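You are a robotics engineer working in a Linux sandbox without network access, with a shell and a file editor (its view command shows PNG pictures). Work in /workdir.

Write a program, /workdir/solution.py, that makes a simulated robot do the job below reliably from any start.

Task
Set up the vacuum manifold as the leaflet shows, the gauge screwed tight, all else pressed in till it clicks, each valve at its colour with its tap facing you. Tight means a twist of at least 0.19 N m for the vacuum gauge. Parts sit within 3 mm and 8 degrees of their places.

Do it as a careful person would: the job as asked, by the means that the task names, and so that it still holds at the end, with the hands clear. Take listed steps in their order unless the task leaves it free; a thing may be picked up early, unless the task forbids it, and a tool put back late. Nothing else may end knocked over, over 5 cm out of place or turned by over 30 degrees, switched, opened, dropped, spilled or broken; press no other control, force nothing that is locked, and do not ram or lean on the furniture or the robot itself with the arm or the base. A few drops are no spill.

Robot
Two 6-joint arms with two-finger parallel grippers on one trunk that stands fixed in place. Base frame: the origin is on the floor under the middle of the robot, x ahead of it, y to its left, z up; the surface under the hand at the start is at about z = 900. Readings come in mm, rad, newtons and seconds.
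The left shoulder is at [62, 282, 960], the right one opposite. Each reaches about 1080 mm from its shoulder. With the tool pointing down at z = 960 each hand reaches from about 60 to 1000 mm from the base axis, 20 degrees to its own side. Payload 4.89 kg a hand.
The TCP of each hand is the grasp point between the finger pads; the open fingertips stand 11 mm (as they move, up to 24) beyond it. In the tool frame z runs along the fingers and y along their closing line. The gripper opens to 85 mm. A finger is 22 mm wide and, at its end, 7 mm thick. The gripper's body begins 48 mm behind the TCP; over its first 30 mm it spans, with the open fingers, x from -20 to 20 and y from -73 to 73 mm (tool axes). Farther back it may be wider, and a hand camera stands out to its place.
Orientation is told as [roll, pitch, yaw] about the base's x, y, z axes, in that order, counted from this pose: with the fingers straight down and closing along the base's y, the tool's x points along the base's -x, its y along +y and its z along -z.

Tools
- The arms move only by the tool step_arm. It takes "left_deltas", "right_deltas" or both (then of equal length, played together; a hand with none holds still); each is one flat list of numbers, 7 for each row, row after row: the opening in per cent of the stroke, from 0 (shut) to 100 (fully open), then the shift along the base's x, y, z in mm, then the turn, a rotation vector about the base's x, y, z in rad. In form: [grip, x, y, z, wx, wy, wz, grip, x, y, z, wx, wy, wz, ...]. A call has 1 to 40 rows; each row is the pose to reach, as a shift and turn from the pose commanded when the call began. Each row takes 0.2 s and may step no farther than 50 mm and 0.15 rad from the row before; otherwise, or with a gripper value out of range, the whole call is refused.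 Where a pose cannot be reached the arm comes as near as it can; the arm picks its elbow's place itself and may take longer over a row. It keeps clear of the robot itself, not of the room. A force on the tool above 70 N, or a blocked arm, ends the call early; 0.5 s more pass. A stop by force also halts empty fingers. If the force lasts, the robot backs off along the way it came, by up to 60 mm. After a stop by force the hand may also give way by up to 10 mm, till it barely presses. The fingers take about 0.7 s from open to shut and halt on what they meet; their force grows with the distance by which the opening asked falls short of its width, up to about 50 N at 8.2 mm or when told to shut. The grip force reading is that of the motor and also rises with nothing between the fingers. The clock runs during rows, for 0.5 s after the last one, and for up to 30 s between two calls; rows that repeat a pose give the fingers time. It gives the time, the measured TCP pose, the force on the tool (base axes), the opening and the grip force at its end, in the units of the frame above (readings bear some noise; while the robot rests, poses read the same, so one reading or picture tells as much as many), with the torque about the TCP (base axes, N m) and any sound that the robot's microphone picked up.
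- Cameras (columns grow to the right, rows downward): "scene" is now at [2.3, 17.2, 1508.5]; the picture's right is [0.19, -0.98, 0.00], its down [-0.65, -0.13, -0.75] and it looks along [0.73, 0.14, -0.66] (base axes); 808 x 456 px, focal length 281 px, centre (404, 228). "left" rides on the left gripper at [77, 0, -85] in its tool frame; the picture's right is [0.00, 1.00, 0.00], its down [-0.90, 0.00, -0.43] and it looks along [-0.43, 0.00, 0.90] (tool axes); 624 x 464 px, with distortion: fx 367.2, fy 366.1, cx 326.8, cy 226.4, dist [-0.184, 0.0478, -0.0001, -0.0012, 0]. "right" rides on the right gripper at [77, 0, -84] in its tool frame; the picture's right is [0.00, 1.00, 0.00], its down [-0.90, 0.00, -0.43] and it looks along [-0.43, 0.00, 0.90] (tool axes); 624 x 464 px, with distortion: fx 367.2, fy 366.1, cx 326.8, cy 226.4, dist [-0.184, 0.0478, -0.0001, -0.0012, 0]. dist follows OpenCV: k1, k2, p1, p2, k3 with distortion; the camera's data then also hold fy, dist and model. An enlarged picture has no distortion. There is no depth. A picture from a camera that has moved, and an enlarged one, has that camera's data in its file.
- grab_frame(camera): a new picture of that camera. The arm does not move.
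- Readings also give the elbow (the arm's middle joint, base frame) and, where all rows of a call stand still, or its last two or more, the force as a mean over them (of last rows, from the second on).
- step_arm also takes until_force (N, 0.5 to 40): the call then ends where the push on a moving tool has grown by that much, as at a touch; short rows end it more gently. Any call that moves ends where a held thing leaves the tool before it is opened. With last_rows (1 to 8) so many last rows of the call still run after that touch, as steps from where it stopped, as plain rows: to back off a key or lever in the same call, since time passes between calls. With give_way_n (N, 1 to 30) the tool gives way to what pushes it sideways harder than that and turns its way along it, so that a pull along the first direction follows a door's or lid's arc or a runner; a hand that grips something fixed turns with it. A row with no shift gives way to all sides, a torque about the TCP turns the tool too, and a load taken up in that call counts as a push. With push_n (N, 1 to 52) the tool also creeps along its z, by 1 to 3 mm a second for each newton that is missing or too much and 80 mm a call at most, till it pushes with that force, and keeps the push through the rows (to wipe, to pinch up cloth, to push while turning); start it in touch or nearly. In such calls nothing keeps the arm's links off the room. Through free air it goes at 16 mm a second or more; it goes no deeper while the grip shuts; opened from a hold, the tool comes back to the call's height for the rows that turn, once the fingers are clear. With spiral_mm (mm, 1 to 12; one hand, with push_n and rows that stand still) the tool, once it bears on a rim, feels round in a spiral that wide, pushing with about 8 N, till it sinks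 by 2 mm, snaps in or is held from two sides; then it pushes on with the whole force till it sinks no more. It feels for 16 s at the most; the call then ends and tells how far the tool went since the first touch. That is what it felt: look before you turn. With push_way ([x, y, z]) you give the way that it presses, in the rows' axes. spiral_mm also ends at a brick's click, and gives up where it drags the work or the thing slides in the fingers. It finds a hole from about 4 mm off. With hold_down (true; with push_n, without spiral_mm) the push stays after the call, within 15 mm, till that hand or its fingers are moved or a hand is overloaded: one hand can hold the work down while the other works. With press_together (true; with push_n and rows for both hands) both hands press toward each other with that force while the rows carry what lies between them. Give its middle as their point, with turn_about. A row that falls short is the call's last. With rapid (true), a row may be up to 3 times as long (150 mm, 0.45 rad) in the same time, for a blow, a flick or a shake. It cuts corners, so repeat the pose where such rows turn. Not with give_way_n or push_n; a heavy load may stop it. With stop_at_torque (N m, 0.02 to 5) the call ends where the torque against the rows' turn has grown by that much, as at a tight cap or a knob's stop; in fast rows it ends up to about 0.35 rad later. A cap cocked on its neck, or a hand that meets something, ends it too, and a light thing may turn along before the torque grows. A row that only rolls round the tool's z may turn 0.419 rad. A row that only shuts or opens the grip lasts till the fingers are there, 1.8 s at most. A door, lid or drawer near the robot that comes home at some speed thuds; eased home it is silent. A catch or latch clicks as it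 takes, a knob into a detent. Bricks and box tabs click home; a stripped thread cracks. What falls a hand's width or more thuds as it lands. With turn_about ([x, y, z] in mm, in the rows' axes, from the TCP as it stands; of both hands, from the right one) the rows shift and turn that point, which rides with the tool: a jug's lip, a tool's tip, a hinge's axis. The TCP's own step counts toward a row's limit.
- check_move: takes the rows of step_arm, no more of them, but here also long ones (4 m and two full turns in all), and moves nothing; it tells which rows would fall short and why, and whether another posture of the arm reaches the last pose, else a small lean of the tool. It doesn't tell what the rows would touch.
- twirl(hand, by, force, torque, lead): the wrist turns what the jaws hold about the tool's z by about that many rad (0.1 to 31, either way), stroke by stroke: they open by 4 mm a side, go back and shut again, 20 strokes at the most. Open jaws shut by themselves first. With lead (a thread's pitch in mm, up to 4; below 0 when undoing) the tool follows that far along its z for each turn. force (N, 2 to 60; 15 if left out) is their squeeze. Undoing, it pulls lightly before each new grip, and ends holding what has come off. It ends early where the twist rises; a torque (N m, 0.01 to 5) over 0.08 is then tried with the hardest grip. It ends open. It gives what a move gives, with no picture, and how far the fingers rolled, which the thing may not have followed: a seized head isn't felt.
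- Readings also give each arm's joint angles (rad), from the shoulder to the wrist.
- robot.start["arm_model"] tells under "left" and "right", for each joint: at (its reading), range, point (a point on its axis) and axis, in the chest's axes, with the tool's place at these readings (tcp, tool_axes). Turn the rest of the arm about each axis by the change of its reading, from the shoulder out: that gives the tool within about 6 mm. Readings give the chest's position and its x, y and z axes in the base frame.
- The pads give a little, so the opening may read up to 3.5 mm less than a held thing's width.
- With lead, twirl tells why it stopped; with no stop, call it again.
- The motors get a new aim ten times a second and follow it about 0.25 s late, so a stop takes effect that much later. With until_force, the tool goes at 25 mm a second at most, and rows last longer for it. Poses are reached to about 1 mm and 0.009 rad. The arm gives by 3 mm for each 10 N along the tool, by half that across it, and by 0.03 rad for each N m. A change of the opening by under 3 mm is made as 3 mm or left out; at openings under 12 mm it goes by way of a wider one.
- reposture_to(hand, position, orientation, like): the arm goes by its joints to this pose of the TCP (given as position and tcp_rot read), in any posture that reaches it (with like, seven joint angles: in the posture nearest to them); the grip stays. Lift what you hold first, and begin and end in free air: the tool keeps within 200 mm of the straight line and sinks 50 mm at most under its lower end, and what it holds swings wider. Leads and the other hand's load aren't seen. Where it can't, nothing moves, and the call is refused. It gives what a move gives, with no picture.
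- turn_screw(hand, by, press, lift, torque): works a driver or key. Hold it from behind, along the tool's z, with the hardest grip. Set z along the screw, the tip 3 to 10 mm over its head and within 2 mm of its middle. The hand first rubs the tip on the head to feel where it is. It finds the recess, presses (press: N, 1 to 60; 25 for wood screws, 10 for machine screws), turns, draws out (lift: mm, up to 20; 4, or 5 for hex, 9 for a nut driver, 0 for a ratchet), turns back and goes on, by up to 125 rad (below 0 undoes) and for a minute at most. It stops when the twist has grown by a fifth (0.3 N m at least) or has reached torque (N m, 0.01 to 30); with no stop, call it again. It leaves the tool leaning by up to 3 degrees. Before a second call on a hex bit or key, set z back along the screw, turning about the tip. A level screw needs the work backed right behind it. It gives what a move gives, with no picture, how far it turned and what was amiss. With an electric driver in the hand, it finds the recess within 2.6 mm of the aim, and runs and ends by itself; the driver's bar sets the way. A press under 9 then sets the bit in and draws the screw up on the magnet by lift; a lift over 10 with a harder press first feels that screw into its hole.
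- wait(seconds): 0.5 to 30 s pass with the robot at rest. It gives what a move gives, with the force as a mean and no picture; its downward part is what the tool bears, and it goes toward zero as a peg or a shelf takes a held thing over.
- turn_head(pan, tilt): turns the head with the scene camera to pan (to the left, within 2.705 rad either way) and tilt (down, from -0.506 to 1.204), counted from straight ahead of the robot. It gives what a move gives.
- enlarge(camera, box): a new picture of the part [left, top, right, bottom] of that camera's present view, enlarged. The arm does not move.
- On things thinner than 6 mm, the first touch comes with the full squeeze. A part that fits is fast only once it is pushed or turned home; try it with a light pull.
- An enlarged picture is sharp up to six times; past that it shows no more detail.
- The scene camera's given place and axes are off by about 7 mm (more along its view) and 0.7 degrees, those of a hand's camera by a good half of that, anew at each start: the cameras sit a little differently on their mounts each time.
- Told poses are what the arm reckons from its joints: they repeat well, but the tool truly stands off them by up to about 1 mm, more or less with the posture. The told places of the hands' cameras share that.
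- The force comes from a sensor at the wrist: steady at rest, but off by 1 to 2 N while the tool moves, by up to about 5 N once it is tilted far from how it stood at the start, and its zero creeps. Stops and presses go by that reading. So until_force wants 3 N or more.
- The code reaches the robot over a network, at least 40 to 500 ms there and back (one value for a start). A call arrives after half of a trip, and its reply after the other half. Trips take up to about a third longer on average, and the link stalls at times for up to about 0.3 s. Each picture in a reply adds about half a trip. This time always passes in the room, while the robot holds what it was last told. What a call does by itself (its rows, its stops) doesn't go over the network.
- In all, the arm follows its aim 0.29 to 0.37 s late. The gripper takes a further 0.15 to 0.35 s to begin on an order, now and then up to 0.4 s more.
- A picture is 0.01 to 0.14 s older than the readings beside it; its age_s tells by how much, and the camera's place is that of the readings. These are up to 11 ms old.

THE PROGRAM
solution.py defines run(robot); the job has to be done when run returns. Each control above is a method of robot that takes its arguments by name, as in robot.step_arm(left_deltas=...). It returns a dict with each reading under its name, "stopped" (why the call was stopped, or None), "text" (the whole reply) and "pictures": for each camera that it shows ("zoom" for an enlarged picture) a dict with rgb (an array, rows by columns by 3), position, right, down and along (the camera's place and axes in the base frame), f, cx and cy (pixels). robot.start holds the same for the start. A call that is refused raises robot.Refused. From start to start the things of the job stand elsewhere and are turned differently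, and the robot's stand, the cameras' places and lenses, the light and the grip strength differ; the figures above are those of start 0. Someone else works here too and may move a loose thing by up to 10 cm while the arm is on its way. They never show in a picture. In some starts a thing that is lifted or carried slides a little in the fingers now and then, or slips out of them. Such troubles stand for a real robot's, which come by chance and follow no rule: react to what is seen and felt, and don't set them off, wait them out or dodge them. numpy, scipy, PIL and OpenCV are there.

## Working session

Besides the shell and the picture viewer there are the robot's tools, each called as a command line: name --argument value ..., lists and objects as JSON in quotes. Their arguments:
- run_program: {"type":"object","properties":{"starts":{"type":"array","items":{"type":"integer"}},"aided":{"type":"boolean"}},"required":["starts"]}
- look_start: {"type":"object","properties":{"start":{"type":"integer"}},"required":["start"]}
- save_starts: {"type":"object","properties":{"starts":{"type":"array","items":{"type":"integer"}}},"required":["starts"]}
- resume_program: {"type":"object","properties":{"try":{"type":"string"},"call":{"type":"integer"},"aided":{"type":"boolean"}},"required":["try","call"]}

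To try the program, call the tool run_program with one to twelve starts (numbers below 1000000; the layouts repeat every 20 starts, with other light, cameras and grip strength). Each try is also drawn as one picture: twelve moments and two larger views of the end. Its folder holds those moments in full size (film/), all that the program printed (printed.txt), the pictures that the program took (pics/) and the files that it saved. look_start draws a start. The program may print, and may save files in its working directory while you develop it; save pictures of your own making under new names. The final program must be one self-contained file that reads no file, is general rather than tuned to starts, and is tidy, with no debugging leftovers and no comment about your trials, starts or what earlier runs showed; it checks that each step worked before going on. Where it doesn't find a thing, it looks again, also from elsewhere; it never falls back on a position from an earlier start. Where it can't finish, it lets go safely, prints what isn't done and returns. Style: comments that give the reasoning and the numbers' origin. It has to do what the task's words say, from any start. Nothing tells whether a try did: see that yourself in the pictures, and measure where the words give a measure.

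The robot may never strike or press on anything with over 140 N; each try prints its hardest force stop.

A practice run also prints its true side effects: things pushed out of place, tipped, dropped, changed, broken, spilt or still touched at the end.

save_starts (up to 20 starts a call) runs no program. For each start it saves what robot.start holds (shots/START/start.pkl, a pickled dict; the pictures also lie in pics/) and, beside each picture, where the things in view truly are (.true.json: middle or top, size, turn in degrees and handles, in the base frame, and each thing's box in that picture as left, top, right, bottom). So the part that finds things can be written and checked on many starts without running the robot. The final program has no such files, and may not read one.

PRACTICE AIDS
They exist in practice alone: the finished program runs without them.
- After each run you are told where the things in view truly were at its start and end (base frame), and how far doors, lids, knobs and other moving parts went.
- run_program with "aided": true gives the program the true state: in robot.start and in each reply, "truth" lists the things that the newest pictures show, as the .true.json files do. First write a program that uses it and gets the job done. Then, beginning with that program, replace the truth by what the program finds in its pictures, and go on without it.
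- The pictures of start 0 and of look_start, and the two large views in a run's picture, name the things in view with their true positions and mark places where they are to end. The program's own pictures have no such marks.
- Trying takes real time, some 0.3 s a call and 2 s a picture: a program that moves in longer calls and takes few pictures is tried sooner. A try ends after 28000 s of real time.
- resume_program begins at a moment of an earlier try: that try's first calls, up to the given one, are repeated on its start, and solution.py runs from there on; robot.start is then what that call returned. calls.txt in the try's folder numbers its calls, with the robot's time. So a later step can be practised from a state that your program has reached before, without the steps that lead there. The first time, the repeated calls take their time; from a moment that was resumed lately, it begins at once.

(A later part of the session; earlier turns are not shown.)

```bash
cd /workdir && cat src/25_things.py src/30_view.py
```

```text
# ---------------------------------------------------------------------------
# The things of the job.  Sizes come from fitting these shapes to close-ups.
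# ---------------------------------------------------------------------------
# The leaflet's order of the ports, from the end away from the gauge.
PORT_COLOURS = ("red", "yellow", "black", "green", "blue", "black")

# Manifold: the origin is the middle of the row of ports, at their tops; x points
# away from the side with the dots, which is the side that faces the robot.
PORTS = [vec(0, 100 - 40 * i, 0) for i in range(6)]
BOSS = vec(0, -149, 0)
MANIFOLD_HEIGHT = 60
MANIFOLD = ([Rod(-12, 0, 7.5, at=p, rims=(1,)) for p in PORTS] + [Ring(p, 4.56) for p in PORTS]
            + [Ring(p + (-21, 0, -11.8), 6.45, c) for p, c in zip(PORTS, PORT_COLOURS)]
            + [Rod(-12, 0, 10.4, at=BOSS, rims=(1,)), Ring(BOSS, 6.66)])

# A way to take a part: the point between the pads and their closing line (None for
# any line across the axis), the width there, a cost against better ways, and where
# on the pads the point may lie: off their middle, and up from their ends.
Hold = collections.namedtuple("Hold", "point line width cost offsets depths",
                              defaults=(0.0, (0, -3.5, 3.5, -7, 7), (5.5, 4.0, 2.5, 1.0)))
# The pinch of a lying part's tip: the pads' edge stays 1.5 mm from the shoulder.
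PINCH = Hold((0, 0, -5), None, 5.6, 0.0, (7.5,))


class Part:
    """A kind of part.  Its origin is at its shoulder, with z up; the tip (or the
    gauge's thread) reaches 9 mm below that."""

    def __init__(self, name, shapes, length, width, bite, colour=None, mark=None, holds=(), rests=(),
                 sure=0.5):
        self.name, self.shapes, self.length, self.holds = name, shapes, length, holds
        self.width, self.bite = width, bite  # between the pads, and how far down they reach
        self.colour, self.mark = colour, mark  # its telling colour, and the middle of that
        self.rests = rests  # the ways it may lie or stand
        self.sure = sure  # an agreement that no wrong pose of it reaches
        self.hull = hull(shapes, 3)

    def foot(self, T):
        """Height of what it rests on; upright, its tip is in a hole."""
        return T[2, 3] if T[2, 2] > 0.9 else apply(T, self.hull)[:, 2].min()

    def middle(self, T):
        return apply(T, (0, 0, (self.length - TIP) / 2))


TIP = 9
YAWS = np.radians(np.arange(0, 360, 15))
# The round bodies feel twelve-sided: pads that shut on them roll them to these lines.
FLATS = [rot(yaw * Z) @ X for yaw in YAWS[1::2]]


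def lying(rolls, tilts):
    return [rot(yaw * Z) @ rot(math.radians(90 - tilt) * Y) @ rot(math.radians(90 + roll) * Z)
            for yaw in YAWS for roll in rolls for tilt in tilts]


def tip(colour):
    return Rod(-TIP, 0, 2.66, 2.97, colour, rims=(0,))


def valve(colour):
    """The tap points along x.  Lying flat, a valve rests on one end of the handle,
    with the tap 15 degrees above level; on a rim it takes other rolls and tilts."""
    shapes = [tip("white"), Rod(0, 32, 7, colour="white"), Ring((0, 0, 32), 4.65),
              Rod(-9, -5.5, 4.8, colour=colour, axis=X, at=(0, 0, 11), rims=(0,)),
              Rod(5.5, 12, 4.8, colour=colour, axis=X, at=(0, 0, 11), rims=()),
              Block((12, -11, 7.5), (18, 11, 14.5), 1.0, colour)]
    holds = [Hold((0, 0, 28.5), None, 14), Hold((0, 0, 11.5), Z, 41, 1.0),
             Hold((4.5, 0, 11), X, 27, 1.5), Hold((0, 0, -5.5), None, 5.6, 1.5)]
    # The handle's upper end stands out even where the body is hemmed in.
    holds += [Hold((15, y, 11), Z, 7, 2.0, depths=(2.5, 1.0, 0.0)) for y in (-8, 8)]
    return Part(f"{colour} valve", shapes, 32, 14, 13, colour, vec(13, 0, 11), holds,
                lying((-10, 15, 50, 90, 130, 165, 190), (0, -18, 18)) + [rot(yaw * Z) for yaw in YAWS], 0.65)


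VALVES = {colour: valve(colour) for colour in PORT_COLOURS if colour != "black"}
STOPPER = Part("stopper", [tip("black"), Rod(0, 16, 6.9, colour="black"),
                           Rod(16, 18, 6.9, 5.5, rims=(1,))], 18, 13.8, 11, "black", vec(0, 0, 7),
               [Hold((0, 0, 8), None, 13.8), Hold((0, 0, 4.5), Z, 27, 1.0), Hold((0, 0, -5.5), None, 5.6, 1.5)]
               # Corner to corner: the pads' friction holds it up to 35 degrees askew.
               + [Hold((1.3 * side, 0, 4.5), rot(side * skew * Y) @ Z, width, 1.0 + 2 * skew)
                  for side in (-1, 1) for skew, width in ((0.3, 28.1), (0.6, 26.8))],
               lying((0,), (0, -20, 20)) + [np.eye(3), DOWN])
# Clear plastic, through which the two edges of its mauve filter show.
COLUMN = Part("column", [tip(None), Rod(0, 5, 6, 9.5, rims=(0,)), Rod(5, 58, 9.5, rims=(0,), clear=2),
                         Ring((0, 0, 12), 8.3), Ring((0, 0, 16), 8.3), Rod(58, 60, 11.2), Ring((0, 0, 60), 8.3)],
              60, 18.4, 22)
GAUGE = Part("gauge", [Rod(11.8, 33.6, 23.5), Ring((0, 0, 33.8), 21.2, "white")], 34, 47.6, 18)


def frame(*corners, inset=0.0):
    """Lines round a polygon, each ending `inset` short of its corners."""
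    corners = np.array(corners, float)
    return [Line(a + inset * unit(b - a), b - inset * unit(b - a))
            for a, b in zip(corners, np.roll(corners, 1, 0))]


# What is only in the way.  The origins of these lie on the tray's floor, but the
# leaflet's: it is an A3 board that leans back by 30 degrees from its lower right corner.
TRAY_FLOOR = 4  # above the bench


def tray_border(out):
    x, y = 150 + out, 420 + out
    return frame((x, y, 4), (x, -y, 4), (-x, -y, 4), (-x, y, 4), inset=18)


# The colours on either side tell the rim's outer edge from its inner one.
TRAY = tray_border(0) + [Patch(outline(tray_border(out), None, 30)[0], colour)
                         for out, colour in ((-4, "tray"), (4, "white"))]
HOLDER = ([Block((-55, -75, 0), (55, 75, 16))]
          + [Ring((x, y, 16), 3.4) for x in (-35, 35) for y in (-55, 0, 55)])
RACK = [Block((-55, -80, 0), (55, 80, 34))]
RACKED_AT = {COLUMN: 13, GAUGE: 34}  # heights of their shoulders in the rack
LEAFLET = frame((0, 0, 0), (0, 420, 0), (150, 420, 260), (150, 0, 260))


def fingertips(width):
    """How far the fingertips stand beyond the TCP: each finger swings on a 57.5 mm
    link, which stands 37 mm out and 44 mm ahead when the hand is open."""
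    return 11 + math.sqrt(57.5 ** 2 - (37 - (STROKE - width) / 2) ** 2) - 44


def pads(width):
    """The edges of the two pads that the hand's camera sees best (tool frame)."""
    end, lines = fingertips(width), []
    for side in (-1, 1):
        for a, b in (((-11, 0, -34), (-11, 0, -5)), ((11, 6.6, -35), (11, 6.6, -5)),
                     ((10.4, .7, -2.6), (10.4, 5.6, -2.6)), ((11, 2.2, -37.4), (11, 6.2, -37.4))):
            lines.append(Line(*[(x, side * (width / 2 + y), end + z) for x, y, z in (a, b)]))
    return lines


def fingers(width):
    """Boxes round both fingers: pad, its back, and the two links above it."""
    end, inner = fingertips(width), width / 2
    return [Block((-x, side * y0, z0), (x, side * y1, z1)) for side in (-1, 1)
            for x, y0, y1, z0, z1 in ((11, inner, inner + 7, end - 38, end),
                                      (7.5, inner + 7, inner + 15, end - 38, end - 6),
                                      (14, inner + 3, inner + 31, end - 62, end - 36),
                                      (20, 0, max(64, inner + 31), -90, min(end - 62, -45)))]


WRIST = [Rod(-142, -70, 37.5), Block((40, -22, -125), (100, 22, -72))]  # body and camera


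# ---------------------------------------------------------------------------
# Pictures, and fitting shapes to their edges.
# ---------------------------------------------------------------------------
# Brightness and two colour differences; the colour ones count more, as they
# mark a part's border but not a shadow's.
CHANNELS = np.array([[0.33, 0.34, 0.33], [1.0, 0.0, -1.0], [-0.6, 1.2, -0.6]], np.float32)


# Bounds on log(red / green), log(blue / green) and brightness, with the bench's
# white as 1.  They lie half way between the things' measured colours.
COLOURS = {
    "red": ((0.55, 9), (-0.6, 0.5), (0.1, 9)),
    "yellow": ((-0.05, 0.5), (-9, -0.6), (0.1, 9)),
    "green": ((-9, -0.4), (-9, -0.2), (0.05, 9)),
    "blue": ((-9, -0.15), (0.4, 9), (0.15, 9)),
    "black": ((-0.14, 0.2), (-0.2, 0.13), (-9, 0.42)),
    "white": ((-0.15, 0.2), (-0.3, 0.12), (0.45, 9)),
    "tray": ((-0.45, -0.13), (0.09, 0.36), (0.15, 0.8)),
}


def colour_map(rgb, colour):
    """How well (0 to 1) pixels, divided by the bench's white, show a colour."""
    r, g, b = np.moveaxis(np.log(rgb + 0.02), -1, 0)  # 0.02 keeps dark grain out
    match = 1.0
    for value, (low, high) in zip((r - g, b - g, rgb.max(-1)), COLOURS[colour]):
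        match = match * np.clip(0.5 + np.minimum(value - low, high - value) / 0.1, 0, 1)
    return match


def bench_white(rgb):
    """The colour of the bench top: the bright part of a picture that is full of it."""
    pixels = rgb[::4, ::4].reshape(-1, 3).astype(np.float32)
    order = np.argsort(pixels.sum(1))
    return np.median(pixels[order[len(order) * 6 // 10:len(order) * 9 // 10]], 0)


class View:
    """An undistorted picture with its camera's pose, and the bench's colour in it."""

    def __init__(self, picture, camera, white):
        self.camera, self.white = camera, white
        self.f = picture["f"]
        self.centre = vec(picture["cx"], picture["cy"]) - 0.5  # pixel middles
        self.rgb = cv2.GaussianBlur(picture["rgb"].astype(np.float32), (0, 0), 0.8)
        self.size = vec(*self.rgb.shape[1::-1])
        self.screens = []  # (pose, shapes) of what may hide things
        self.tool = None  # the pose of the hand that took it

    def pixels(self, points):
        """Pixels of points in the camera's frame."""
        return self.centre + self.f * points[..., :2] / np.maximum(points[..., 2:], 1.0)

    def project(self, points):
        return self.pixels(apply(inv(self.camera), points))

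    def ray(self, pixels):
        flat = (np.asarray(pixels, float) - self.centre) / self.f
        return np.concatenate([flat, np.ones_like(flat[..., :1])], -1) @ self.camera[:3, :3].T

    def at_height(self, pixels, z):
        ray, eye = self.ray(pixels), self.camera[:3, 3]
        return eye + ray * (z - eye[2]) / np.minimum(ray[..., 2:], -1e-3)

    def shows(self, points, margin=3):
        """Which points (camera frame) lie in the picture with nothing in front."""
        pixels = self.pixels(points)
        seen = ((pixels > margin) & (pixels < self.size - margin)).all(1) & (points[:, 2] > 20)
        for place, shapes in self.screens:
            back = inv(place) @ self.camera
            seen &= ~hidden(shapes, apply(back, points), back[:3, 3])
        return seen

    def colours(self, pixels):
        flat = pixels.reshape(-1, pixels.shape[-2], 2).astype(np.float32)
        values = cv2.remap(self.rgb, flat, None, cv2.INTER_LINEAR, borderMode=cv2.BORDER_REPLICATE)
        return values.reshape(pixels.shape[:-1] + (3,))

    def blobs(self, colour, z, smallest, largest):
        """Middles (pixels) of the patches of a colour whose area in mm2, if they lie at
        height z, is in this range; the largest first."""
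        mask = (colour_map(self.rgb / self.white, colour) > 0.5).astype(np.uint8)
        _, _, stats, middles = cv2.connectedComponentsWithStats(mask)
        depth = apply(inv(self.camera), self.at_height(middles, z))[:, 2]
        areas = stats[:, cv2.CC_STAT_AREA] * (depth / self.f) ** 2
        return [middles[i] for i in np.argsort(-areas) if i and smallest < areas[i] < largest]


def match_edges(view, shapes, place, reach, gap):
    """Search across each visible edge of the shapes (posed in the camera's frame)
    for the picture's edge, up to `reach` mm away.  Gives the model points, the
    edge normals, the pixels found, the edges' strength (0 to 1) and mm per pixel."""
    points, tangents = outline(shapes, inv(place)[:3, 3], gap)
    seen = view.shows(apply(place, points))
    points, tangents = points[seen], tangents[seen]
    if len(points) < 4:
        return None
    local = apply(place, points)
    pixels = view.pixels(local)
    along = unit(view.pixels(apply(place, points + 0.1 * tangents)) - pixels)
    normals = along[:, ::-1] * (1, -1)
    scale = np.median(local[:, 2]) / view.f
    span = max(reach / scale, 2.5)
    stride = max(1.0, span / 12)
    offsets = stride * np.arange(-math.ceil(span / stride) - 2, math.ceil(span / stride) + 3)
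    line = pixels[:, None] + normals[:, None] * offsets[:, None]
    # Three parallel profiles: their mean has less grain, and their difference
    # gives away edges that cross the model's instead of following it.
    side = along[:, None] * 1.5 * stride
    left, middle, right = (view.colours(line + k * side) @ CHANNELS.T for k in (-1, 0, 1))
    profile = (left + middle + right) / 3
    light = profile[..., 0].mean(1, keepdims=True) + 25
    across = norm(profile[:, 2:] - profile[:, :-2]) / light
    crossing = norm(right - left)[:, 1:-1] / light / 1.5
    inner = across[:, 1:-1]
    clean = np.maximum(inner - crossing[:, 1:-1], 0)
    strength = clean ** 2 / (clean ** 2 + 0.05 ** 2)
    peaks = (inner >= across[:, :-2]) & (inner >= across[:, 2:])
    merit = peaks * strength * clean ** 0.3 * np.exp(-(offsets[2:-2] / span) ** 2)
    rows, best = np.arange(len(points)), merit.argmax(1)
    a, b, c = (across[rows, best + k] for k in range(3))
    fine = np.clip(0.5 * (a - c) / np.minimum(a - 2 * b + c, -1e-6), -0.5, 0.5)
    found = pixels + normals * (offsets[best + 2] + fine * stride)[:, None]
    return points, normals, found, (strength * peaks)[rows, best], scale


def fit(sights, start, prior, reaches, gap=1.2):
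    """Adjust parameters till the models' edges lie on the pictures' edges.

    sights: (view, shapes, function from parameters to pose in the camera's frame).
    prior: function from parameters to residuals in standard deviations.
    Gives the parameters and, for each sight, the share of edges that match."""
    x, tiny = np.array(start, float), 1e-4
    for reach in reaches:
        trials = [x] + list(x + tiny * np.eye(len(x)))
        columns, weights, tolerances = [], [], []
        for view, shapes, place in sights:
            match = match_edges(view, shapes, place(x), reach, gap)
            if match:
                points, normals, found, strength, scale = match
                columns.append([((view.pixels(apply(place(t), points)) - found) * normals).sum(1)
                                * scale for t in trials])
                # Errors of neighbouring edge points aren't independent; 0.15 mm plus
                # half a pixel each gives the priors their due.
                weights.append(strength / (0.15 + 0.5 * scale) ** 2)
                tolerances.append(np.full(len(points), max(0.3 * reach, 0.6 * scale)))
        if not columns:
            break
        errors, weight, tolerance = (np.concatenate(v, -1) for v in (columns, weights, tolerances))
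        beliefs = np.array([prior(t) for t in trials])
        J, K = (errors[1:] - errors[0]).T / tiny, (beliefs[1:] - beliefs[0]).T / tiny
        change = np.zeros(len(x))
        for _ in range(4):  # reweighting drops the edges that belong to something else
            w = weight / (1 + ((errors[0] + J @ change) / tolerance) ** 2) ** 2
            change = -np.linalg.solve(J.T @ (J * w[:, None]) + K.T @ K + 1e-3 * np.eye(len(x)),
                                      J.T @ (w * errors[0]) + K.T @ beliefs[0])
        x = x + change
    return x, [agreement(view, shapes, place(x), gap) for view, shapes, place in sights]


def agreement(view, shapes, place, gap=1.2):
    """Share of the model's visible edges that have a picture edge right at them, less
    where the colours are wrong.  True fits give 0.5 to 0.9, false ones up to 0.3."""
    match = match_edges(view, shapes, place, 0.6, gap)
    if not match:
        return 0.0
    points, normals, found, strength, scale = match
    miss = ((view.pixels(apply(place, points)) - found) * normals).sum(1) * scale
    paint = [colour_map(view.colours(view.pixels(points)) / view.white, colour).mean()
             for colour, points in painted(view, shapes, place)]
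    return float(np.mean(strength * np.exp(-(miss / (0.25 + 0.7 * scale)) ** 2))
                 * (0.25 + 0.75 * np.mean(paint or 1)))


def painted(view, shapes, place, margin=3):
    """Each colour that should show, with its points in the camera's frame."""
    for colour, points in patches(shapes, inv(place)[:3, 3]).items():
        points = apply(place, points)
        points = points[view.shows(points, margin)]
        if len(points):
            yield colour, points


def refine(view, shapes, guess, slack, reach, gap=1.0, belief=lambda T: []):
    """How well shapes fit a view at their best pose near a guess, and that pose.
    `slack` is how far off the guess may be: three shifts and three turns.
    `belief` gives more that is known of a pose, in standard deviations."""
    x, scores = fit([(view, shapes, lambda x: inv(view.camera) @ nudged(guess, x))], np.zeros(6),
                    lambda x: np.r_[x / slack, belief(nudged(guess, x))],
                    np.geomspace(reach, 0.5, 7), gap)
    return scores[0], nudged(guess, x)


def best_of(results):
    return max(results, key=lambda result: result[0], default=(0.0, None))


def edge_maps(image):
    """For eight directions, how clear an edge (0 to 1) runs across each pixel."""
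    channels = image @ CHANNELS.T
    light = cv2.blur(channels[..., 0], (7, 7)) + 25
    gx, gy = (cv2.Sobel(channels, cv2.CV_32F, *order) / 4 for order in ((1, 0), (0, 1)))
    maps = []
    for a in np.arange(8) * math.pi / 8:
        cos, sin = math.cos(a), math.sin(a)
        clean = np.maximum(norm(cos * gx + sin * gy) - 1.5 * norm(cos * gy - sin * gx), 0) / light
        maps.append(clean ** 2 / (clean ** 2 + 0.08 ** 2))
    return np.array(maps)


def search(view, shapes, poses, shifts, tolerance, gap=None):
    """Try each pose with each shift.  Gives (score, pose) for each pose's best
    shift, best first.  Edges count when they are within about `tolerance` mm."""
    eye = inv(view.camera)
    depth = np.median([apply(eye, T[:3, 3])[2] for T in poses])
    shrink = min(1.0, depth / view.f / tolerance)
    small = cv2.resize(view.rgb, None, fx=shrink, fy=shrink, interpolation=cv2.INTER_AREA)
    colours = list(dict.fromkeys(shape.colour for shape in shapes if shape.colour))
    maps = list(edge_maps(small)) + [colour_map(small / view.white, c) for c in colours]
    maps = np.pad(np.array(maps), ((0, 0), (1, 1), (1, 1)))  # nothing counts outside the picture
    moves, ranked = (shifts @ eye[:3, :3].T).astype(np.float32), []

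    def mean(layers, points):
        pixels = (view.pixels(points.astype(np.float32) + moves[:, None]) + 0.5) * shrink + 1
        u, v = (np.clip(pixels[..., k], 0, maps.shape[2 - k] - 1).astype(int) for k in (0, 1))
        return maps[layers, v, u].mean(1)

    for T in poses:
        place = eye @ T
        points, tangents = outline(shapes, inv(place)[:3, 3], gap or 1.5 * tolerance)
        seen = view.shows(apply(place, points), margin=-1e6)
        if seen.sum() < 6:
            continue
        points, tangents = apply(place, points[seen]), tangents[seen] @ place[:3, :3].T
        along = view.pixels(points + 0.1 * tangents) - view.pixels(points)
        directions = np.round(np.arctan2(along[:, 0], -along[:, 1]) * 8 / math.pi).astype(int) % 8
        paint = [mean(8 + colours.index(c), p) for c, p in painted(view, shapes, place, -1e6)]
        score = mean(directions, points) * (0.25 + 0.75 * np.mean(paint or [1], 0))
        ranked.append((float(score.max()), shift(shifts[score.argmax()]) @ T))
    return sorted(ranked, key=lambda entry: -entry[0])
```

```bash
cd /workdir && cat src/40_arm.py src/50_bench.py
```

```text
# ---------------------------------------------------------------------------
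# The arms: reach, motion, fingers and cameras.
# ---------------------------------------------------------------------------
STROKE = 85.3
# The hand camera as it is meant to sit; Hand.mount holds how it really sits.
MOUNT = pose(axes_from(vec(-0.43, 0, 0.903), Y), (77, 0, -84.3))


TOUCH = 4.0  # N: just above the noise of a moving tool


class Trouble(Exception):
    """A step didn't work; the caller may look again and retry."""


class Link:
    """The robot's controls, with the newest readings kept."""

    def __init__(self, robot):
        self.robot, self.start, self.readings = robot, robot.start, dict(robot.start)
        self.clicked = False  # whether the microphone has picked up a push fit going home

    def call(self, name, **arguments):
        try:
            reply = getattr(self.robot, name)(**arguments)
        except self.robot.Refused as reason:
            raise Trouble(f"{name} was refused: {reason}")
        self.readings.update(reply)
        self.clicked |= bool(re.search("heard:.*(snap|click)", reply["text"]))
        return reply


class Chain:
    """One arm's kinematics, from the model that the robot gives."""

    def __init__(self, start, side):
        model = start["arm_model"][side]
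        self.used = [i for i, (low, high) in enumerate(model["range"]) if high > low]
        chest = pose(np.array(start["chest axes"], float).T, start["chest position"])
        self.home = np.array(model["at"])[self.used]
        self.range = np.array(model["range"])[self.used]
        self.points = apply(chest, np.array(model["point"])[self.used])
        self.axes = unit(np.array(model["axis"])[self.used] @ chest[:3, :3].T)
        self.tool = chest @ pose(np.array(model["tool_axes"]).T, model["tcp"])
        self.roll_sense = np.sign(self.axes[5] @ self.tool[:3, 2])

    def forward(self, joints):
        """The tool's pose, and each joint's point and axis."""
        T, points, axes = np.eye(4), [], []
        for point, axis, change in zip(self.points, self.axes, joints - self.home):
            points.append(apply(T, point))
            axes.append(T[:3, :3] @ axis)
            R = rot(axis * change)
            T = T @ pose(R, point - R @ point)
        return T @ self.tool, np.array(points), np.array(axes)

    def solve(self, goal):
        """Joint angles for a pose, in the posture of the start, or None.  The last
        joint only rolls the tool, so five joints place and aim it first."""
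        joints = self.home.copy()
        for _ in range(40):
            T, points, axes = self.forward(joints)
            # 200 mm per rad weighs the aim like the position: it is the hand's length.
            error = np.r_[goal[:3, 3] - T[:3, 3], 200 * (goal[:3, 2] - T[:3, 2])]
            if norm(error) < 0.5:
                roll = heading(T[:3, :3].T @ goal[:3, 0])
                joints[5] = wrap(joints[5] + self.roll_sense * roll)
                return joints
            J = np.c_[np.cross(axes, T[:3, 3] - points), 200 * np.cross(axes, T[:3, 2])][:5].T
            change = np.linalg.solve(J.T @ J + 25 * np.eye(5), J.T @ error)
            joints[:5] += change * min(1, 0.4 / np.abs(change).max())
        return None

    def reaches(self, goal):
        """Whether a pose is reached with room to spare: the model is good to 6 mm,
        which an elbow bent by 0.3 rad covers, and a wrist near straight would flip."""
        joints = self.solve(goal)
        return (joints is not None and joints[2] > 0.3 and math.sin(joints[4]) > 0.35
                and np.all(np.abs(joints - self.range.mean(1)) < np.ptp(self.range, axis=1) / 2 - 0.1))


class Hand:
    def __init__(self, link, side):
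        self.link, self.side = link, side
        self.chain = Chain(link.start, side)
        self.lens = link.start["pictures"][side]
        self.mount, self.white = MOUNT, bench_white(self.lens["rgb"])
        self.aim = self.tool  # the pose last commanded: rows count from it
        self.opening, self.pad_sights = STROKE, []
        self.part = self.grasp = None  # what it holds, and that part's pose in the tool's frame

    def read(self, name):
        return np.array(self.link.readings[f"{self.side}_{name}"], float)

    @property
    def tool(self):
        return pose(Rotation.from_euler("xyz", self.read("tcp_rot")).as_matrix() @ DOWN,
                    self.read("position"))

    @property
    def width(self):
        return float(self.read("gripper_width"))

    def play(self, poses, **options):
        """One call of step_arm through these poses."""
        grip, rows = float(np.clip(100 * self.opening / STROKE, 0, 100)), []
        for T in poses:
            rows += [grip, *(T[:3, 3] - self.aim[:3, 3]), *rotvec(T[:3, :3] @ self.aim[:3, :3].T)]
        reply = self.link.call("step_arm", **{f"{self.side}_deltas": [float(v) for v in rows]},
                               **options)
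        self.aim = self.tool if reply["stopped"] else poses[-1]
        return reply

    def path(self, stops, stride):
        """Poses along straight ways through these stops.  The tool rolls the way
        round that keeps the last joint inside its range."""
        poses = []
        for start, goal in zip([self.aim, *stops], stops):
            swing = unit(np.cross(start[:3, 2], goal[:3, 2])) * angle(start[:3, 2], goal[:3, 2])
            roll = heading((rot(swing) @ start[:3, :3]).T @ goal[:3, 0])
            first, last = self.chain.solve(start), self.chain.solve(goal)
            if first is not None and last is not None:
                needed = self.chain.roll_sense * (last[5] - first[5])
                roll += 2 * math.pi * round((needed - roll) / (2 * math.pi))
            way = goal[:3, 3] - start[:3, 3]
            count = math.ceil(max(norm(way) / stride, math.hypot(norm(swing), roll) / 0.135) - 1e-6)
            poses += [pose(rot(t * swing) @ start[:3, :3] @ rot(t * roll * Z), start[:3, 3] + t * way)
                      for t in (np.arange(count) + 1) / max(count, 1)]
        return poses

    def move(self, *stops, stride=40.0):
        """Go through free air; `stride` is mm per row of 0.2 s."""
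        poses = self.path(stops, stride) + [stops[-1]] * 2
        for first in range(0, len(poses), 22):  # 22 rows stay under half a turn
            reply = self.play(poses[first:first + 22])
            if reply["stopped"]:
                raise Trouble(f"the {self.side} arm was stopped: {reply['stopped']}")
        if norm(self.tool[:3, 3] - stops[-1][:3, 3]) > 5:
            self.aim = self.tool
            raise Trouble(f"the {self.side} arm fell short of its goal")

    def feel(self, goal, force=TOUCH, stride=2.0):
        """Go slowly, and stop at a touch.  Tells whether there was one."""
        poses = self.path([goal], max(stride, norm(goal[:3, 3] - self.aim[:3, 3]) / 36))
        return bool(self.play(poses + [goal], until_force=force)["stopped"])

    def approach(self, goal):
        """Go down among things, any of which may have been moved since it was seen."""
        start = self.aim
        if self.feel(goal, 6.0, 5.0):
            self.move(start, stride=15)
            raise Trouble(f"the {self.side} hand met something on its way")

    def grip(self, opening):
        self.opening = opening
        self.play([self.aim] * 2)

    def look(self, at=None, span=None):
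        """A picture from the hand's camera, whole or `span` mm wide about a point."""
        height, width = self.lens["rgb"].shape[:2]
        box = vec(0, 0, width, height)
        if at is not None:
            point = apply(inv(self.tool @ self.mount), at)
            flat = point[:2] / max(point[2], 30)
            pixel = (vec(self.lens["cx"], self.lens["cy"])
                     + self.lens["f"] * flat * (1 + self.lens["dist"][0] * min(flat @ flat, 0.6)))
            # Past six times there is no more detail.
            half = box[2:] / 2 * np.clip(self.lens["f"] * span / max(point[2], 30) / width, 1 / 6, 1)
            pixel = np.clip(pixel, half, box[2:] - half)
            box = np.r_[pixel - half, pixel + half]
        reply = self.link.call("enlarge", camera=self.side, box=box.tolist())
        view = View(reply["pictures"]["zoom"], self.tool @ self.mount, self.white)
        # The pads look a little thicker than they read; their edges mustn't count as a part's.
        view.tool, view.screens = self.tool, [(self.tool, fingers(max(self.width - 1.2, 0)))]
        return view

    def see_pads(self):
        """Find roughly how the camera really sits from the pads, whose place is known.
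        A wide and a narrow opening together fix its distance as well as its direction."""
        self.pad_sights = []
        for opening in (14, 60):
            self.grip(opening)
            view = self.look(apply(self.tool, (0, 0, 5)), opening + 60)
            view.camera, view.screens = self.mount, []
            self.pad_sights.append((view, pads(self.width)))
        _, offset = search(*self.pad_sights[1], [np.eye(4)], grid((10, 10, 14), 0.8), 0.8)[0]
        self.mount = inv(offset) @ self.mount
        self.calibrate([], np.eye(4))

    def calibrate(self, views, manifold):
        """Fit the camera's mount to the pads and to views of the manifold: seen from
        near and far, that fixes the camera's aim, which the pads alone leave open by
        half a degree.  Gives the worst agreement and the manifold's pose."""
        def mount(x):
            return self.mount @ step6(x)

        sights = [(view, shapes, lambda x: inv(mount(x))) for view, shapes in self.pad_sights]
        sights += [(view, MANIFOLD, lambda x, T=view.tool: inv(T @ mount(x)) @ nudged(manifold, x[6:]))
                   for view in views]
        slack = np.r_[3, 3, 3, 0.006, 0.006, 0.006, on_surface(5, 0.02, 5)]
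        x, scores = fit(sights, np.zeros(12), lambda x: x / slack, (3, 2, 1.5, 1, 0.7, 0.5, 0.4, 0.4)[
            0 if views else 2:], gap=0.8)
        self.mount = mount(x)
        return min(scores), nudged(manifold, x[6:])


def upright(point, yaw=0.0):
    """Tool pose with the fingers straight down; at yaw 0 the camera is on the robot's side."""
    return pose(rot(yaw * Z) @ DOWN, point)


# ---------------------------------------------------------------------------
# What is known of the bench, and finding it in pictures.
# ---------------------------------------------------------------------------
BENCH_HEIGHT = 900  # as the robot's description has it, till the manifold is measured
GOOD_FIT = 0.42  # between the agreement of false and of true fits


def level(x, y, z, yaw=0.0):
    return pose(rot(yaw * Z), (x, y, z))


def on_surface(shift_mm, turn_rad, height_mm=0.5):
    """Slack of a thing that stands level."""
    return vec(shift_mm, shift_mm, height_mm, 0.002, 0.002, turn_rad)


def find_level(view, shapes, near, reach, yaws, tolerance, height_mm=0.5):
    """Search for a thing that stands level, within `reach` (x, y) of a pose."""
    ranked = search(view, shapes, [near @ turn(yaw * Z) for yaw in yaws],
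                    grid((*reach, 0), tolerance), tolerance, gap=3 * tolerance)
    return best_of(refine(view, shapes, guess, on_surface(tolerance * 2, 0.05, height_mm),
                          2 * tolerance, gap=tolerance) for _, guess in ranked[:3])


class Bench:
    def __init__(self):
        self.tray = self.manifold = self.holder = self.rack = self.leaflet = None
        self.fitted = {}  # name: (part, pose in the manifold's frame)
        self.loose = []  # (part, pose) as last seen

    @property
    def floor(self):
        return self.tray[2, 3]

    def places(self, part):
        return [T for p, T in self.loose if p is part]

    def others(self, part, place):
        """The loose parts but this one.  A valve is the only one of its kind; other
        parts are told apart by their places."""
        return [(p, T) for p, T in self.loose if p is not part or (
            part not in VALVES.values() and norm(p.middle(T) - p.middle(place)) > 12)]

    def note(self, part, place):
        self.loose = self.others(part, place) + [(part, place)]

    def forget(self, part, place):
        self.loose = self.others(part, place)

    def fixtures(self):
        """(pose, solids) of what is large enough to hide a part or to carry it."""
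        body = [Block((-34, -167, -70), (26, 127, -12)), Block((-54, -155, -70), (46, 122, -52)),
                Block((-9, -192, -70), (1, -160, -28))]
        found = [(self.manifold, body), (self.holder, solids(HOLDER)), (self.rack, RACK)]
        return [(T, shapes) for T, shapes in found if T is not None]

    def screens(self):
        return (self.fixtures() + self.board()
                + [(self.manifold @ T, part.shapes) for part, T in self.fitted.values()])

    def ground(self):
        return [(self.tray, [Block((-150, -420, -99), (150, 420, 0)),
                             Block((-2000, -2000, -99), (2000, 2000, -TRAY_FLOOR))])]

    def board(self):
        """The leaflet with the wedge under it."""
        if self.leaflet is None:
            return []
        return [(self.leaflet @ turn(math.pi / 6 * Y), [Block((0, 0, 0), (120, 420, 302))])]

    def obstacles(self, without=None, ground=True):
        """(pose, solids) of all that the arms must keep off."""
        fixed = [Block((sx * 143, -420, -9), (sx * 150, 420, 8)) for sx in (-1, 1)]
        fixed += [Block((-150, sy * 413, -9), (150, sy * 420, 8)) for sy in (-1, 1)]
        fixed += [Block((222, -2000, -99), (900, 2000, 700))]  # the shelf and all under it
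        found = [(self.tray, fixed)] + self.screens() + self.ground() * ground
        if self.manifold is not None:
            found.append((self.manifold, [Block((-8, -160, -20), (8, 108, 0))]))
        return found + [(T, p.shapes) for p, T in (self.others(*without) if without else self.loose)]

    def levels(self, point):
        """Heights of the surfaces on which a part seen about here may rest."""
        inside = np.abs(apply(inv(self.tray), point))[:2] - (150, 420)
        found = [self.floor] * bool(inside.max() < 20) + [self.floor - TRAY_FLOOR] * bool(inside.max() > -5)
        for T, shapes in self.fixtures():
            top = vec(*apply(inv(T), point)[:2], shapes[0].high[2])
            if shapes[0].distance(top) < 8:
                found.append(apply(T, top)[2])
        return found

    def plausible(self, view, part, place):
        """Whether a part would show fairly whole there, and not be inside a fixture or
        have its tip in the bench."""
        body = apply(place, part.hull[part.hull[:, 2] >= 0])
        return (clearance(self.fixtures(), body).min() > -4
                and apply(place, -TIP * Z)[2] > self.floor - TRAY_FLOOR - 1
                and view.shows(apply(inv(view.camera), body)).mean() > 0.55)

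    def guesses(self, view, part, pixel):
        """Rough poses, best first, of a part whose telling colour shows at a pixel."""
        poses = []
        for height in self.levels(view.at_height(pixel, self.floor + 12)):
            for R in part.rests:
                mark = R @ part.mark
                poses.append(pose(R, view.at_height(pixel, height + mark[2] - part.foot(pose(R))) - mark))
        ranked = search(view, part.shapes, poses, grid((6, 6, 0), 1.2), 1.2)
        return (T for score, T in ranked if score > 0.15 and self.plausible(view, part, T))

    def settle(self, view, part, guess):
        """Fit a part to a view, knowing that it rests on something."""
        height = min(self.levels(part.middle(guess)), key=lambda z: abs(z - part.foot(guess)))
        score, place = refine(view, part.shapes, guess, vec(4, 4, 4, 0.2, 0.2, 0.2), 2.5,
                              belief=lambda T: [(part.foot(T) - height) / 0.3])
        return score * self.plausible(view, part, place), place

    def sightings(self, view, part):
        """Pixels at which the telling colour of a loose part shows on the bench."""
        taken = [T[:3, 3] + (0, 0, 10) for _, T in self.fitted.values()]
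        taken += [BOSS] + PORTS + [p + (-21, 0, -12) for p in PORTS]
        for pixel in view.blobs(part.colour, self.floor, 30, 900):
            point = view.at_height(pixel, self.floor + 12)
            x, y, _ = apply(inv(self.tray), point)
            if -400 < x < 215 and abs(y) < 650 and all(
                    norm(view.at_height(pixel, p[2]) - p) > 11 for p in apply(self.manifold, taken)):
                tops = [view.at_height(pixel, z + 12) for z in self.levels(point)]
                if view.shows(apply(inv(view.camera), tops)).any():
                    yield pixel

    def known(self, view, part, pixel):
        """Poses of the known parts that account for a sighting."""
        return [T for T in self.places(part)
                if norm(view.at_height(pixel, apply(T, part.mark)[2]) - apply(T, part.mark)) < 14]

    def spot(self, view, part, pixel):
        """(agreement, pose) of the part at a sighting.  Where one was seen before, that
        pose is tried first, which saves the search."""
        found = [self.settle(view, part, T) for T in self.known(view, part, pixel)]
        if best_of(found)[0] < part.sure:
            found += [self.settle(view, part, T) for T in itertools.islice(self.guesses(view, part, pixel), 6)]
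        return best_of(found)


def racked(view, part, rack):
    """(agreement, pose) of each part of this kind that stands in the rack, best first."""
    cells = [rack @ shift(cell + (0, 0, RACKED_AT[part])) for cell in grid((40, 80, 0), 20)]
    found = []
    for _, guess in search(view, part.shapes, cells, grid((10, 10, 0), 1.0), 1.0)[:12]:
        if all(norm(guess[:3, 3] - T[:3, 3]) > 20 for _, T in found):
            found.append(refine(view, part.shapes, guess, vec(2, 2, 0.5, 0.004, 0.004, 0.01), 1.5))
    return sorted(found, key=lambda result: -result[0])


def clearance(obstacles, points):
    """Each point's distance from the nearest obstacle."""
    nearest = np.full(points.shape[:-1], np.inf)
    flat = points.reshape(-1, 3)
    centre = flat.mean(0)
    radius = norm(flat - centre).max()
    for T, shapes in obstacles:
        back = inv(T)
        near = [s for s in solids(shapes) if s.distance(apply(back, centre)) < radius + 70]
        local = apply(back, points) if near else None
        for shape in near:
            nearest = np.minimum(nearest, shape.distance(local))
    return nearest
```

```bash
cd /workdir && cat src/60_plan.py src/70_scout.py
```

```text
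# ---------------------------------------------------------------------------
# Planning: clear ways, places to look from, and grasps.
# ---------------------------------------------------------------------------
def up(T, mm):
    return shift(0, 0, mm) @ T


def back(T, mm):
    """A tool pose drawn back along its fingers."""
    return T @ shift(0, 0, -mm)


def arm_room(hand, T, obstacles):
    """Room round the forearm and the wrist, which are at most 58 mm in radius."""
    joints = hand.chain.solve(T)
    if joints is None:
        return np.inf
    points = hand.chain.forward(joints)[1]
    spine = np.concatenate([between(a, b, 30) for a, b in zip(points[2:5], points[3:])] + [points[2:]])
    return clearance(obstacles, spine).min() - 58


def within_reach(hand, T):
    """T, drawn toward the arm's foot as far as the arm needs."""
    inward = unit((hand.chain.points[0] - T[:3, 3]) * (1, 1, 0))
    return next((shift(mm * inward) @ T for mm in range(0, 300, 20)
                 if hand.chain.reaches(shift(mm * inward) @ T)), T)


def travel(hand, goal, bench):
    """Go to a pose by a way that is clear of all that is known, and high enough to
    pass over loose things that aren't: the tallest stands 73 mm above the tray."""
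    obstacles = bench.obstacles()
    points = hull(fingers(max(hand.width, hand.opening)) + WRIST, 12)
    if hand.part:
        points = np.r_[points, apply(hand.grasp, hand.part.hull)]
    ways = [[goal]] if norm(goal[:3, 3] - hand.aim[:3, 3]) < 60 else []
    for height in bench.floor + vec(85, 130, 175, 220, 300):
        ways.append([within_reach(hand, up(T, max(0, height - apply(T, points)[:, 2].min())))
                     for T in (hand.aim, goal)] + [goal])
    for stops in ways:
        room = [min(clearance(obstacles, apply(T, points)).min(), arm_room(hand, T, obstacles))
                for T in [hand.aim] + hand.path(stops, 25) + [goal]]
        if min(room) > min(12, room[0] - 1, max(room[-1] - 1, 2)):
            if len(stops) > 1 and stops[-2][2, 3] > goal[2, 3] + 5:
                hand.move(*stops[:-1])
                return hand.approach(goal)
            return hand.move(*stops)
    raise Trouble(f"there is no clear way for the {hand.side} arm")


def vantage(hand, bench, point, distance, yaw=0.0, lean=0.0):
    """A tool pose whose camera looks at a point from this distance.  At yaw 0 it looks
    from the robot's side.  The tool leans, or turns, further where the arm needs it."""
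    obstacles = bench.obstacles()
    points = hull(fingers(hand.opening) + WRIST, 12)
    outward = unit((point - hand.chain.points[0]) * (1, 1, 0))
    for extra, spin in itertools.product((0, 0.2, 0.4, 0.6), (0, -0.5, 0.5)):
        R = rot(extra * np.cross(outward, Z)) @ rot((yaw + spin) * Z) @ rot(-lean * Y) @ DOWN
        T = pose(R, point - R @ apply(hand.mount, (0, 0, distance)))
        if (hand.chain.reaches(T) and arm_room(hand, T, obstacles) > 15
                and clearance(obstacles, apply(T, points)).min() > 15):
            return T
    raise Trouble(f"the {hand.side} hand has no place to look from")


# A planned grasp: its cost, the tool's pose, the part's width there, and the opening
# to come with: 3.5 mm to spare on each side, and not under 12 mm, as smaller openings
# go by way of a wider one.
class Grasp(collections.namedtuple("Grasp", "cost tool width")):
    @property
    def opening(self):
        return max(self.width + 7, 12.5)


LEANS = np.radians((0, -15, 15, -30, 30))


def grasps(place, holds):
    """All the ways to take a part by these holds.  Leaning the tool, and taking the
    part near a pad's edge, each add to the cost."""
    axis = place[:3, 2]
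    for hold in holds:
        point, reach = apply(place, hold.point), fingertips(hold.width)
        if hold.line is not None:
            lines = [place[:3, :3] @ hold.line]
        elif abs(axis[2]) > 0.8:
            lines = [place[:3, :3] @ line for line in FLATS[:6]]
        else:
            lines = [rot(lean * axis) @ unit(np.cross(axis, Z)) for lean in LEANS]
        for line, lean, side in itertools.product(lines, LEANS, (1, -1)):
            z = rot(lean * line) @ unit(line[2] * line - Z)
            R = axes_from(z, side * np.cross(line, z))
            if angle(z, -Z) < 0.7:
                for offset, depth in itertools.product(hold.offsets, hold.depths):
                    cost = hold.cost + 2 * angle(z, -Z) + 0.08 * abs(offset) + 0.3 * (hold.depths[0] - depth)
                    yield Grasp(cost, pose(R, point - R @ (offset, 0, reach - depth)), hold.width)


@functools.lru_cache(None)
def finger_points(width, opening):
    """Points on the hand at an opening, with the fingers as long as at this width."""
    longer = vec(0, 0, fingertips(width) - fingertips(opening))
    boxes = fingers(opening)
    return np.r_[hull(boxes[0::4], 3), hull(boxes[1::4], 4), hull(boxes[2::4] + boxes[3::4] + WRIST, 9)] + longer


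def best_grasp(hand, bench, part, place, candidates):
    """The cheapest grasp that the arm reaches and that leaves room round the fingers."""
    ground, others = bench.ground(), bench.obstacles(without=(part, place), ground=False)
    body = apply(place, hull(part.shapes, 1.5))
    # A small cost on turning keeps the choice from flipping between looks.
    ranked = sorted((g._replace(cost=g.cost + 0.1 * angle(g.tool[:3, 0], hand.aim[:3, 0]))
                     for g in candidates), key=lambda g: g.cost)
    best = None
    for grasp in ranked:
        if best and grasp.cost >= best.cost:
            break
        T, points = grasp.tool, finger_points(grasp.width, grasp.opening)
        if clearance(ground, apply(T, points)).min() < 0.7:
            continue
        room = clearance(others, apply(T, points)).min()
        cost = grasp.cost + 1.2 * max(0, 3.5 - room)
        if room < 0.3 or best and cost >= best.cost:
            continue
        # Nothing of the part but the place of the hold may meet the shutting fingers.
        if clearance([(T, fingers(grasp.width + 2.4) + fingers(grasp.opening))], body).min() < 0.3:
            continue
        way = np.concatenate([apply(back(T, mm), points) for mm in (8, 18, 35)])
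        if (clearance(others, way).min() > min(room, 2) - 0.3 and hand.chain.reaches(T)
                and hand.chain.reaches(back(T, 55)) and arm_room(hand, T, others) > 10):
            best = grasp._replace(cost=cost)
    return best


# ---------------------------------------------------------------------------
# Finding things, and finding them again.
# ---------------------------------------------------------------------------
SMALL_TURNS = np.radians(np.arange(-12, 13, 4))
EMPTY = 2.0  # mm: fingers that shut further than this hold nothing
SIDES = (0.0, -0.9, 0.9)  # yaws to look from, one after the other


class Scout:
    """The two hands as eyes.  One works at a time, while the other waits aside."""

    def __init__(self, robot):
        self.link, self.bench = Link(robot), Bench()
        self.left, self.right = Hand(self.link, "left"), Hand(self.link, "right")

    def park(self, hand):
        """In front of its own shoulder, higher than anything on the bench."""
        place = upright(vec(390, math.copysign(370, hand.chain.points[0][1]), BENCH_HEIGHT + 310))
        if self.bench.tray is None:
            hand.move(place)
        elif norm(hand.aim[:3, 3] - place[:3, 3]) > 5:
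            travel(hand, place, self.bench)

    def go(self, hand, goal):
        self.park(self.right if hand is self.left else self.left)
        travel(hand, goal, self.bench)

    def face(self, hand, point, distance, yaw=0.0, lean=0.0):
        self.go(hand, vantage(hand, self.bench, point, distance, yaw, lean))

    def look(self, hand, at=None, span=None):
        """A view that knows what stands in the way of loose parts."""
        view = hand.look(at, span)
        view.screens += self.bench.screens()
        return view

    def find_tray(self):
        """Search the head's picture for the tray, over all of the bench in reach."""
        picture = self.link.start["pictures"]["scene"]
        for pan in (0.0, 0.3, -0.3, None):
            camera = pose(axes_from(vec(*picture["along"]), vec(*picture["right"])), picture["position"])
            view = View(picture, camera, bench_white(picture["rgb"]))
            score, tray = find_level(view, TRAY, level(750, 0, BENCH_HEIGHT + TRAY_FLOOR), (250, 280),
                                     SMALL_TURNS, 8)
            # This camera is coarse, and the arms hide some of the rim.
            if score > 0.3:
                self.bench.tray = level(*tray[:3, 3], heading(tray[:3, 0]))
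                return
            if pan is not None:
                self.park(self.left)
                self.park(self.right)
                self.link.call("turn_head", pan=pan, tilt=0.7)
                picture = self.link.call("grab_frame", camera="scene")["pictures"]["scene"]
        raise Trouble("the tray wasn't found")

    def locate(self, hand, name, shapes, near, reach, span, height_mm=0.5):
        """Find a fixture near a pose on the tray: first in a whole picture, then in an
        enlarged one.  Gives its pose and both views."""
        for yaw in SIDES:
            self.face(hand, near[:3, 3], 360, yaw)
            wide = hand.look()
            wide.white = hand.white = bench_white(wide.rgb)
            _, place = find_level(wide, shapes, near, reach, SMALL_TURNS, 3, height_mm)
            close = hand.look(place[:3, 3], span)
            score, place = refine(close, shapes, place, on_surface(3, 0.02, height_mm), 2.5, gap=1.5)
            if score > GOOD_FIT:
                return place, wide, close
        raise Trouble(f"the {name} wasn't found")

    def find_manifold(self, hand):
        bench = self.bench
        bench.manifold, _, far = self.locate(hand, "manifold", MANIFOLD, up(bench.tray, MANIFOLD_HEIGHT),
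                                             (120, 150), 360, 4.0)
        return far

    def set_up(self, hand):
        """Calibrate a hand's camera; the manifold's height gives the tray's."""
        bench = self.bench
        for _ in range(3):
            self.park(hand)
            hand.see_pads()
            far = self.find_manifold(hand)
            self.face(hand, apply(bench.manifold, (0, -25, 0)), 190)
            score, manifold = hand.calibrate([far, hand.look()], bench.manifold)
            if score > GOOD_FIT:
                bench.manifold, bench.tray[2, 3] = manifold, manifold[2, 3] - MANIFOLD_HEIGHT
                return
        raise Trouble(f"the {hand.side} camera couldn't be calibrated")

    def fit_tray(self, view):
        score, tray = find_level(view, TRAY, self.bench.tray, (45, 45), np.radians((-3, 0, 3)), 2.5, 0.1)
        if score > GOOD_FIT:
            self.bench.tray = tray

    def find_rack(self):
        """The rack stands in the right half of the tray, with the gauge and the columns."""
        bench = self.bench
        bench.rack, wide, close = self.locate(self.right, "rack", RACK, bench.tray @ shift(0, -280, 0),
                                              (120, 150), 230)
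        self.fit_tray(wide)
        self.note_racked(close)

    def note_racked(self, view):
        bench = self.bench
        view.screens.append((bench.rack, RACK))
        bench.loose = [(part, T) for part, T in bench.loose if part not in RACKED_AT]
        bench.loose += [(part, T) for part in RACKED_AT for score, T in racked(view, part, bench.rack)
                        if score > GOOD_FIT]

    def find_leaflet(self):
        """It stands beyond the tray's left end, where the left forearm may meet it."""
        bench = self.bench
        near = bench.tray @ shift(0, 480, -TRAY_FLOOR)
        for yaw in (0.7, 1.1):
            self.face(self.left, apply(near, (80, 80, 100)), 560, yaw, 0.45)
            score, place = find_level(self.left.look(), LEAFLET, near, (240, 100),
                                      np.radians(np.arange(-10, 31, 2.5)), 5)
            if score > 0.3:
                bench.leaflet = place
                return

    def find_holder(self):
        """The holder lies in the left half of the tray, with most loose parts about it."""
        bench = self.bench
        bench.holder, wide, _ = self.locate(self.left, "holder", HOLDER, bench.tray @ shift(0, 280, 0),
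                                            (120, 150), 230)
        self.fit_tray(wide)
        wide.screens += bench.screens()
        self.survey(self.left, wide)

    def wanted(self):
        """The kinds of valves and stoppers that may still lie about."""
        placed = [part for part, _ in self.bench.fitted.values()] + [self.left.part, self.right.part]
        return ([part for part in VALVES.values() if part not in placed]
                + [STOPPER] * (placed.count(STOPPER) < PORT_COLOURS.count("black")))

    def survey(self, hand, wide):
        """Enlarge each patch of a telling colour that no known part accounts for."""
        bench = self.bench
        for part in self.wanted():
            for pixel in bench.sightings(wide, part):
                if not bench.known(wide, part, pixel):
                    self.inspect(hand, wide.at_height(pixel, bench.floor + 12))

    def inspect(self, hand, point):
        """Bring up to date what is known of the parts in a close-up about a point."""
        bench = self.bench
        view = self.look(hand, point, 120)
        kinds = self.wanted()
        found = [(*bench.spot(view, part, pixel), part) for part in kinds
                 for pixel in bench.sightings(view, part)]
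        bench.loose = [(part, T) for part, T in bench.loose
                       if part not in kinds or not bench.plausible(view, part, T)]
        for score, place, part in sorted(found, key=lambda entry: entry[0]):
            if score > GOOD_FIT:
                bench.note(part, place)

    def seek(self, part):
        """The place of a loose part of this kind.  If none is known, look all along the
        tray, then from other sides, for what hides behind the holder or the manifold."""
        bench = self.bench
        if part in RACKED_AT:
            if not bench.places(part):
                self.find_rack()
        else:
            for yaw, (x, y) in itertools.product((0.0, -1.4, 1.4), ((0, 0), (0, 330), (-230, 0), (0, -300))):
                if bench.places(part):
                    break
                hand = self.left if y >= 0 else self.right
                self.face(hand, apply(bench.tray, (x + 40, y, 0)), 330, yaw)
                self.survey(hand, self.look(hand))
        if not bench.places(part):
            raise Trouble(f"no {part.name} was found")
        return bench.places(part)

    def find_again(self, hand, part, place):
        """Look at a loose part from close by; it may have been moved."""
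        bench = self.bench
        if part in RACKED_AT:
            view = self.look(hand, apply(place, (0, 0, part.length)), 110)
            score, found = refine(view, part.shapes, place, vec(3, 3, 0.7, 0.004, 0.004, 0.01), 3)
            bench.forget(part, place)
            if score > GOOD_FIT:
                bench.note(part, found)
        else:
            self.inspect(hand, part.middle(place))
        for found in bench.places(part):
            if norm(part.middle(found) - part.middle(place)) < 25:
                return found
        raise Trouble(f"the {part.name} isn't where it was")

    def check_manifold(self, hand, point):
        """Fit the manifold afresh in this hand's own view, from close by: the errors of
        the arm and the camera then drop out between the held part and its port."""
        bench = self.bench
        view = hand.look(point, 190)
        view.screens += [(bench.manifold @ T, part.shapes) for part, T in bench.fitted.values()]
        if hand.part:
            view.screens.append((hand.tool @ hand.grasp, hand.part.shapes))
        # The round bodies of the fitted parts stand in for the ports that they hide.
        shapes = MANIFOLD + [Rod(0, part.length - 2 * (part is STOPPER), 7, at=T[:3, 3], rims=(1,))
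                             for part, T in bench.fitted.values() if part not in RACKED_AT]
        score, found = refine(view, shapes, bench.manifold, on_surface(2, 0.003, 0.7), 2.5, gap=0.7)
        if score < GOOD_FIT:
            raise Trouble("the manifold isn't where it was")
        bench.manifold = found

    def check_width(self, hand):
        if hand.width < EMPTY:
            part, hand.part = hand.part, None
            raise Trouble(f"the {part.name} slipped from the {hand.side} hand")

    def check_load(self, hand):
        """Fit the held part in the hand's own view: it shifts as the fingers shut, and
        it may slide later.  Whatever it does, its axis stays midway between the pads."""
        self.check_width(hand)
        part, tool = hand.part, hand.tool
        guess = tool @ hand.grasp
        view = hand.look(part.middle(guess), part.length + 50)
        score, found = refine(view, part.shapes, guess, vec(2, 2, 2, 0.05, 0.05, 0.05), 3, gap=0.6,
                              belief=lambda T: apply(inv(tool) @ T, (0 * Z, 30 * Z))[:, 1] / 0.1)
        if score < 0.35:  # lower than GOOD_FIT, as the pads hide the clearest edges
            raise Trouble(f"the {part.name} doesn't sit as it should in the {hand.side} hand")
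        # One picture tells the distance only to about 1.5 mm.  The grasp told it to
        # about 0.6 mm, unless the part has plainly moved since.
        sight = unit(part.middle(found) - view.camera[:3, 3])
        moved = part.middle(found) - part.middle(guess)
        doubt = 0.6 + norm(np.cross(moved, sight))
        hand.grasp = inv(tool) @ shift(-sight * (moved @ sight) * 1.5 ** 2 / (1.5 ** 2 + doubt ** 2)) @ found

    def check_seat(self, hand, part, seat):
        """Look at a part that was let go.  The port fixes it sideways, so one picture
        tells its height and its turn."""
        self.check_manifold(hand, apply(self.bench.manifold, seat[:3, 3]))
        guess = self.bench.manifold @ seat
        view = hand.look(part.middle(guess), part.length + 60)
        score, found = refine(view, part.shapes, guess, vec(0.3, 0.3, 2, 0.01, 0.01, 0.1), 2.5, gap=0.7)
        return score, found
```

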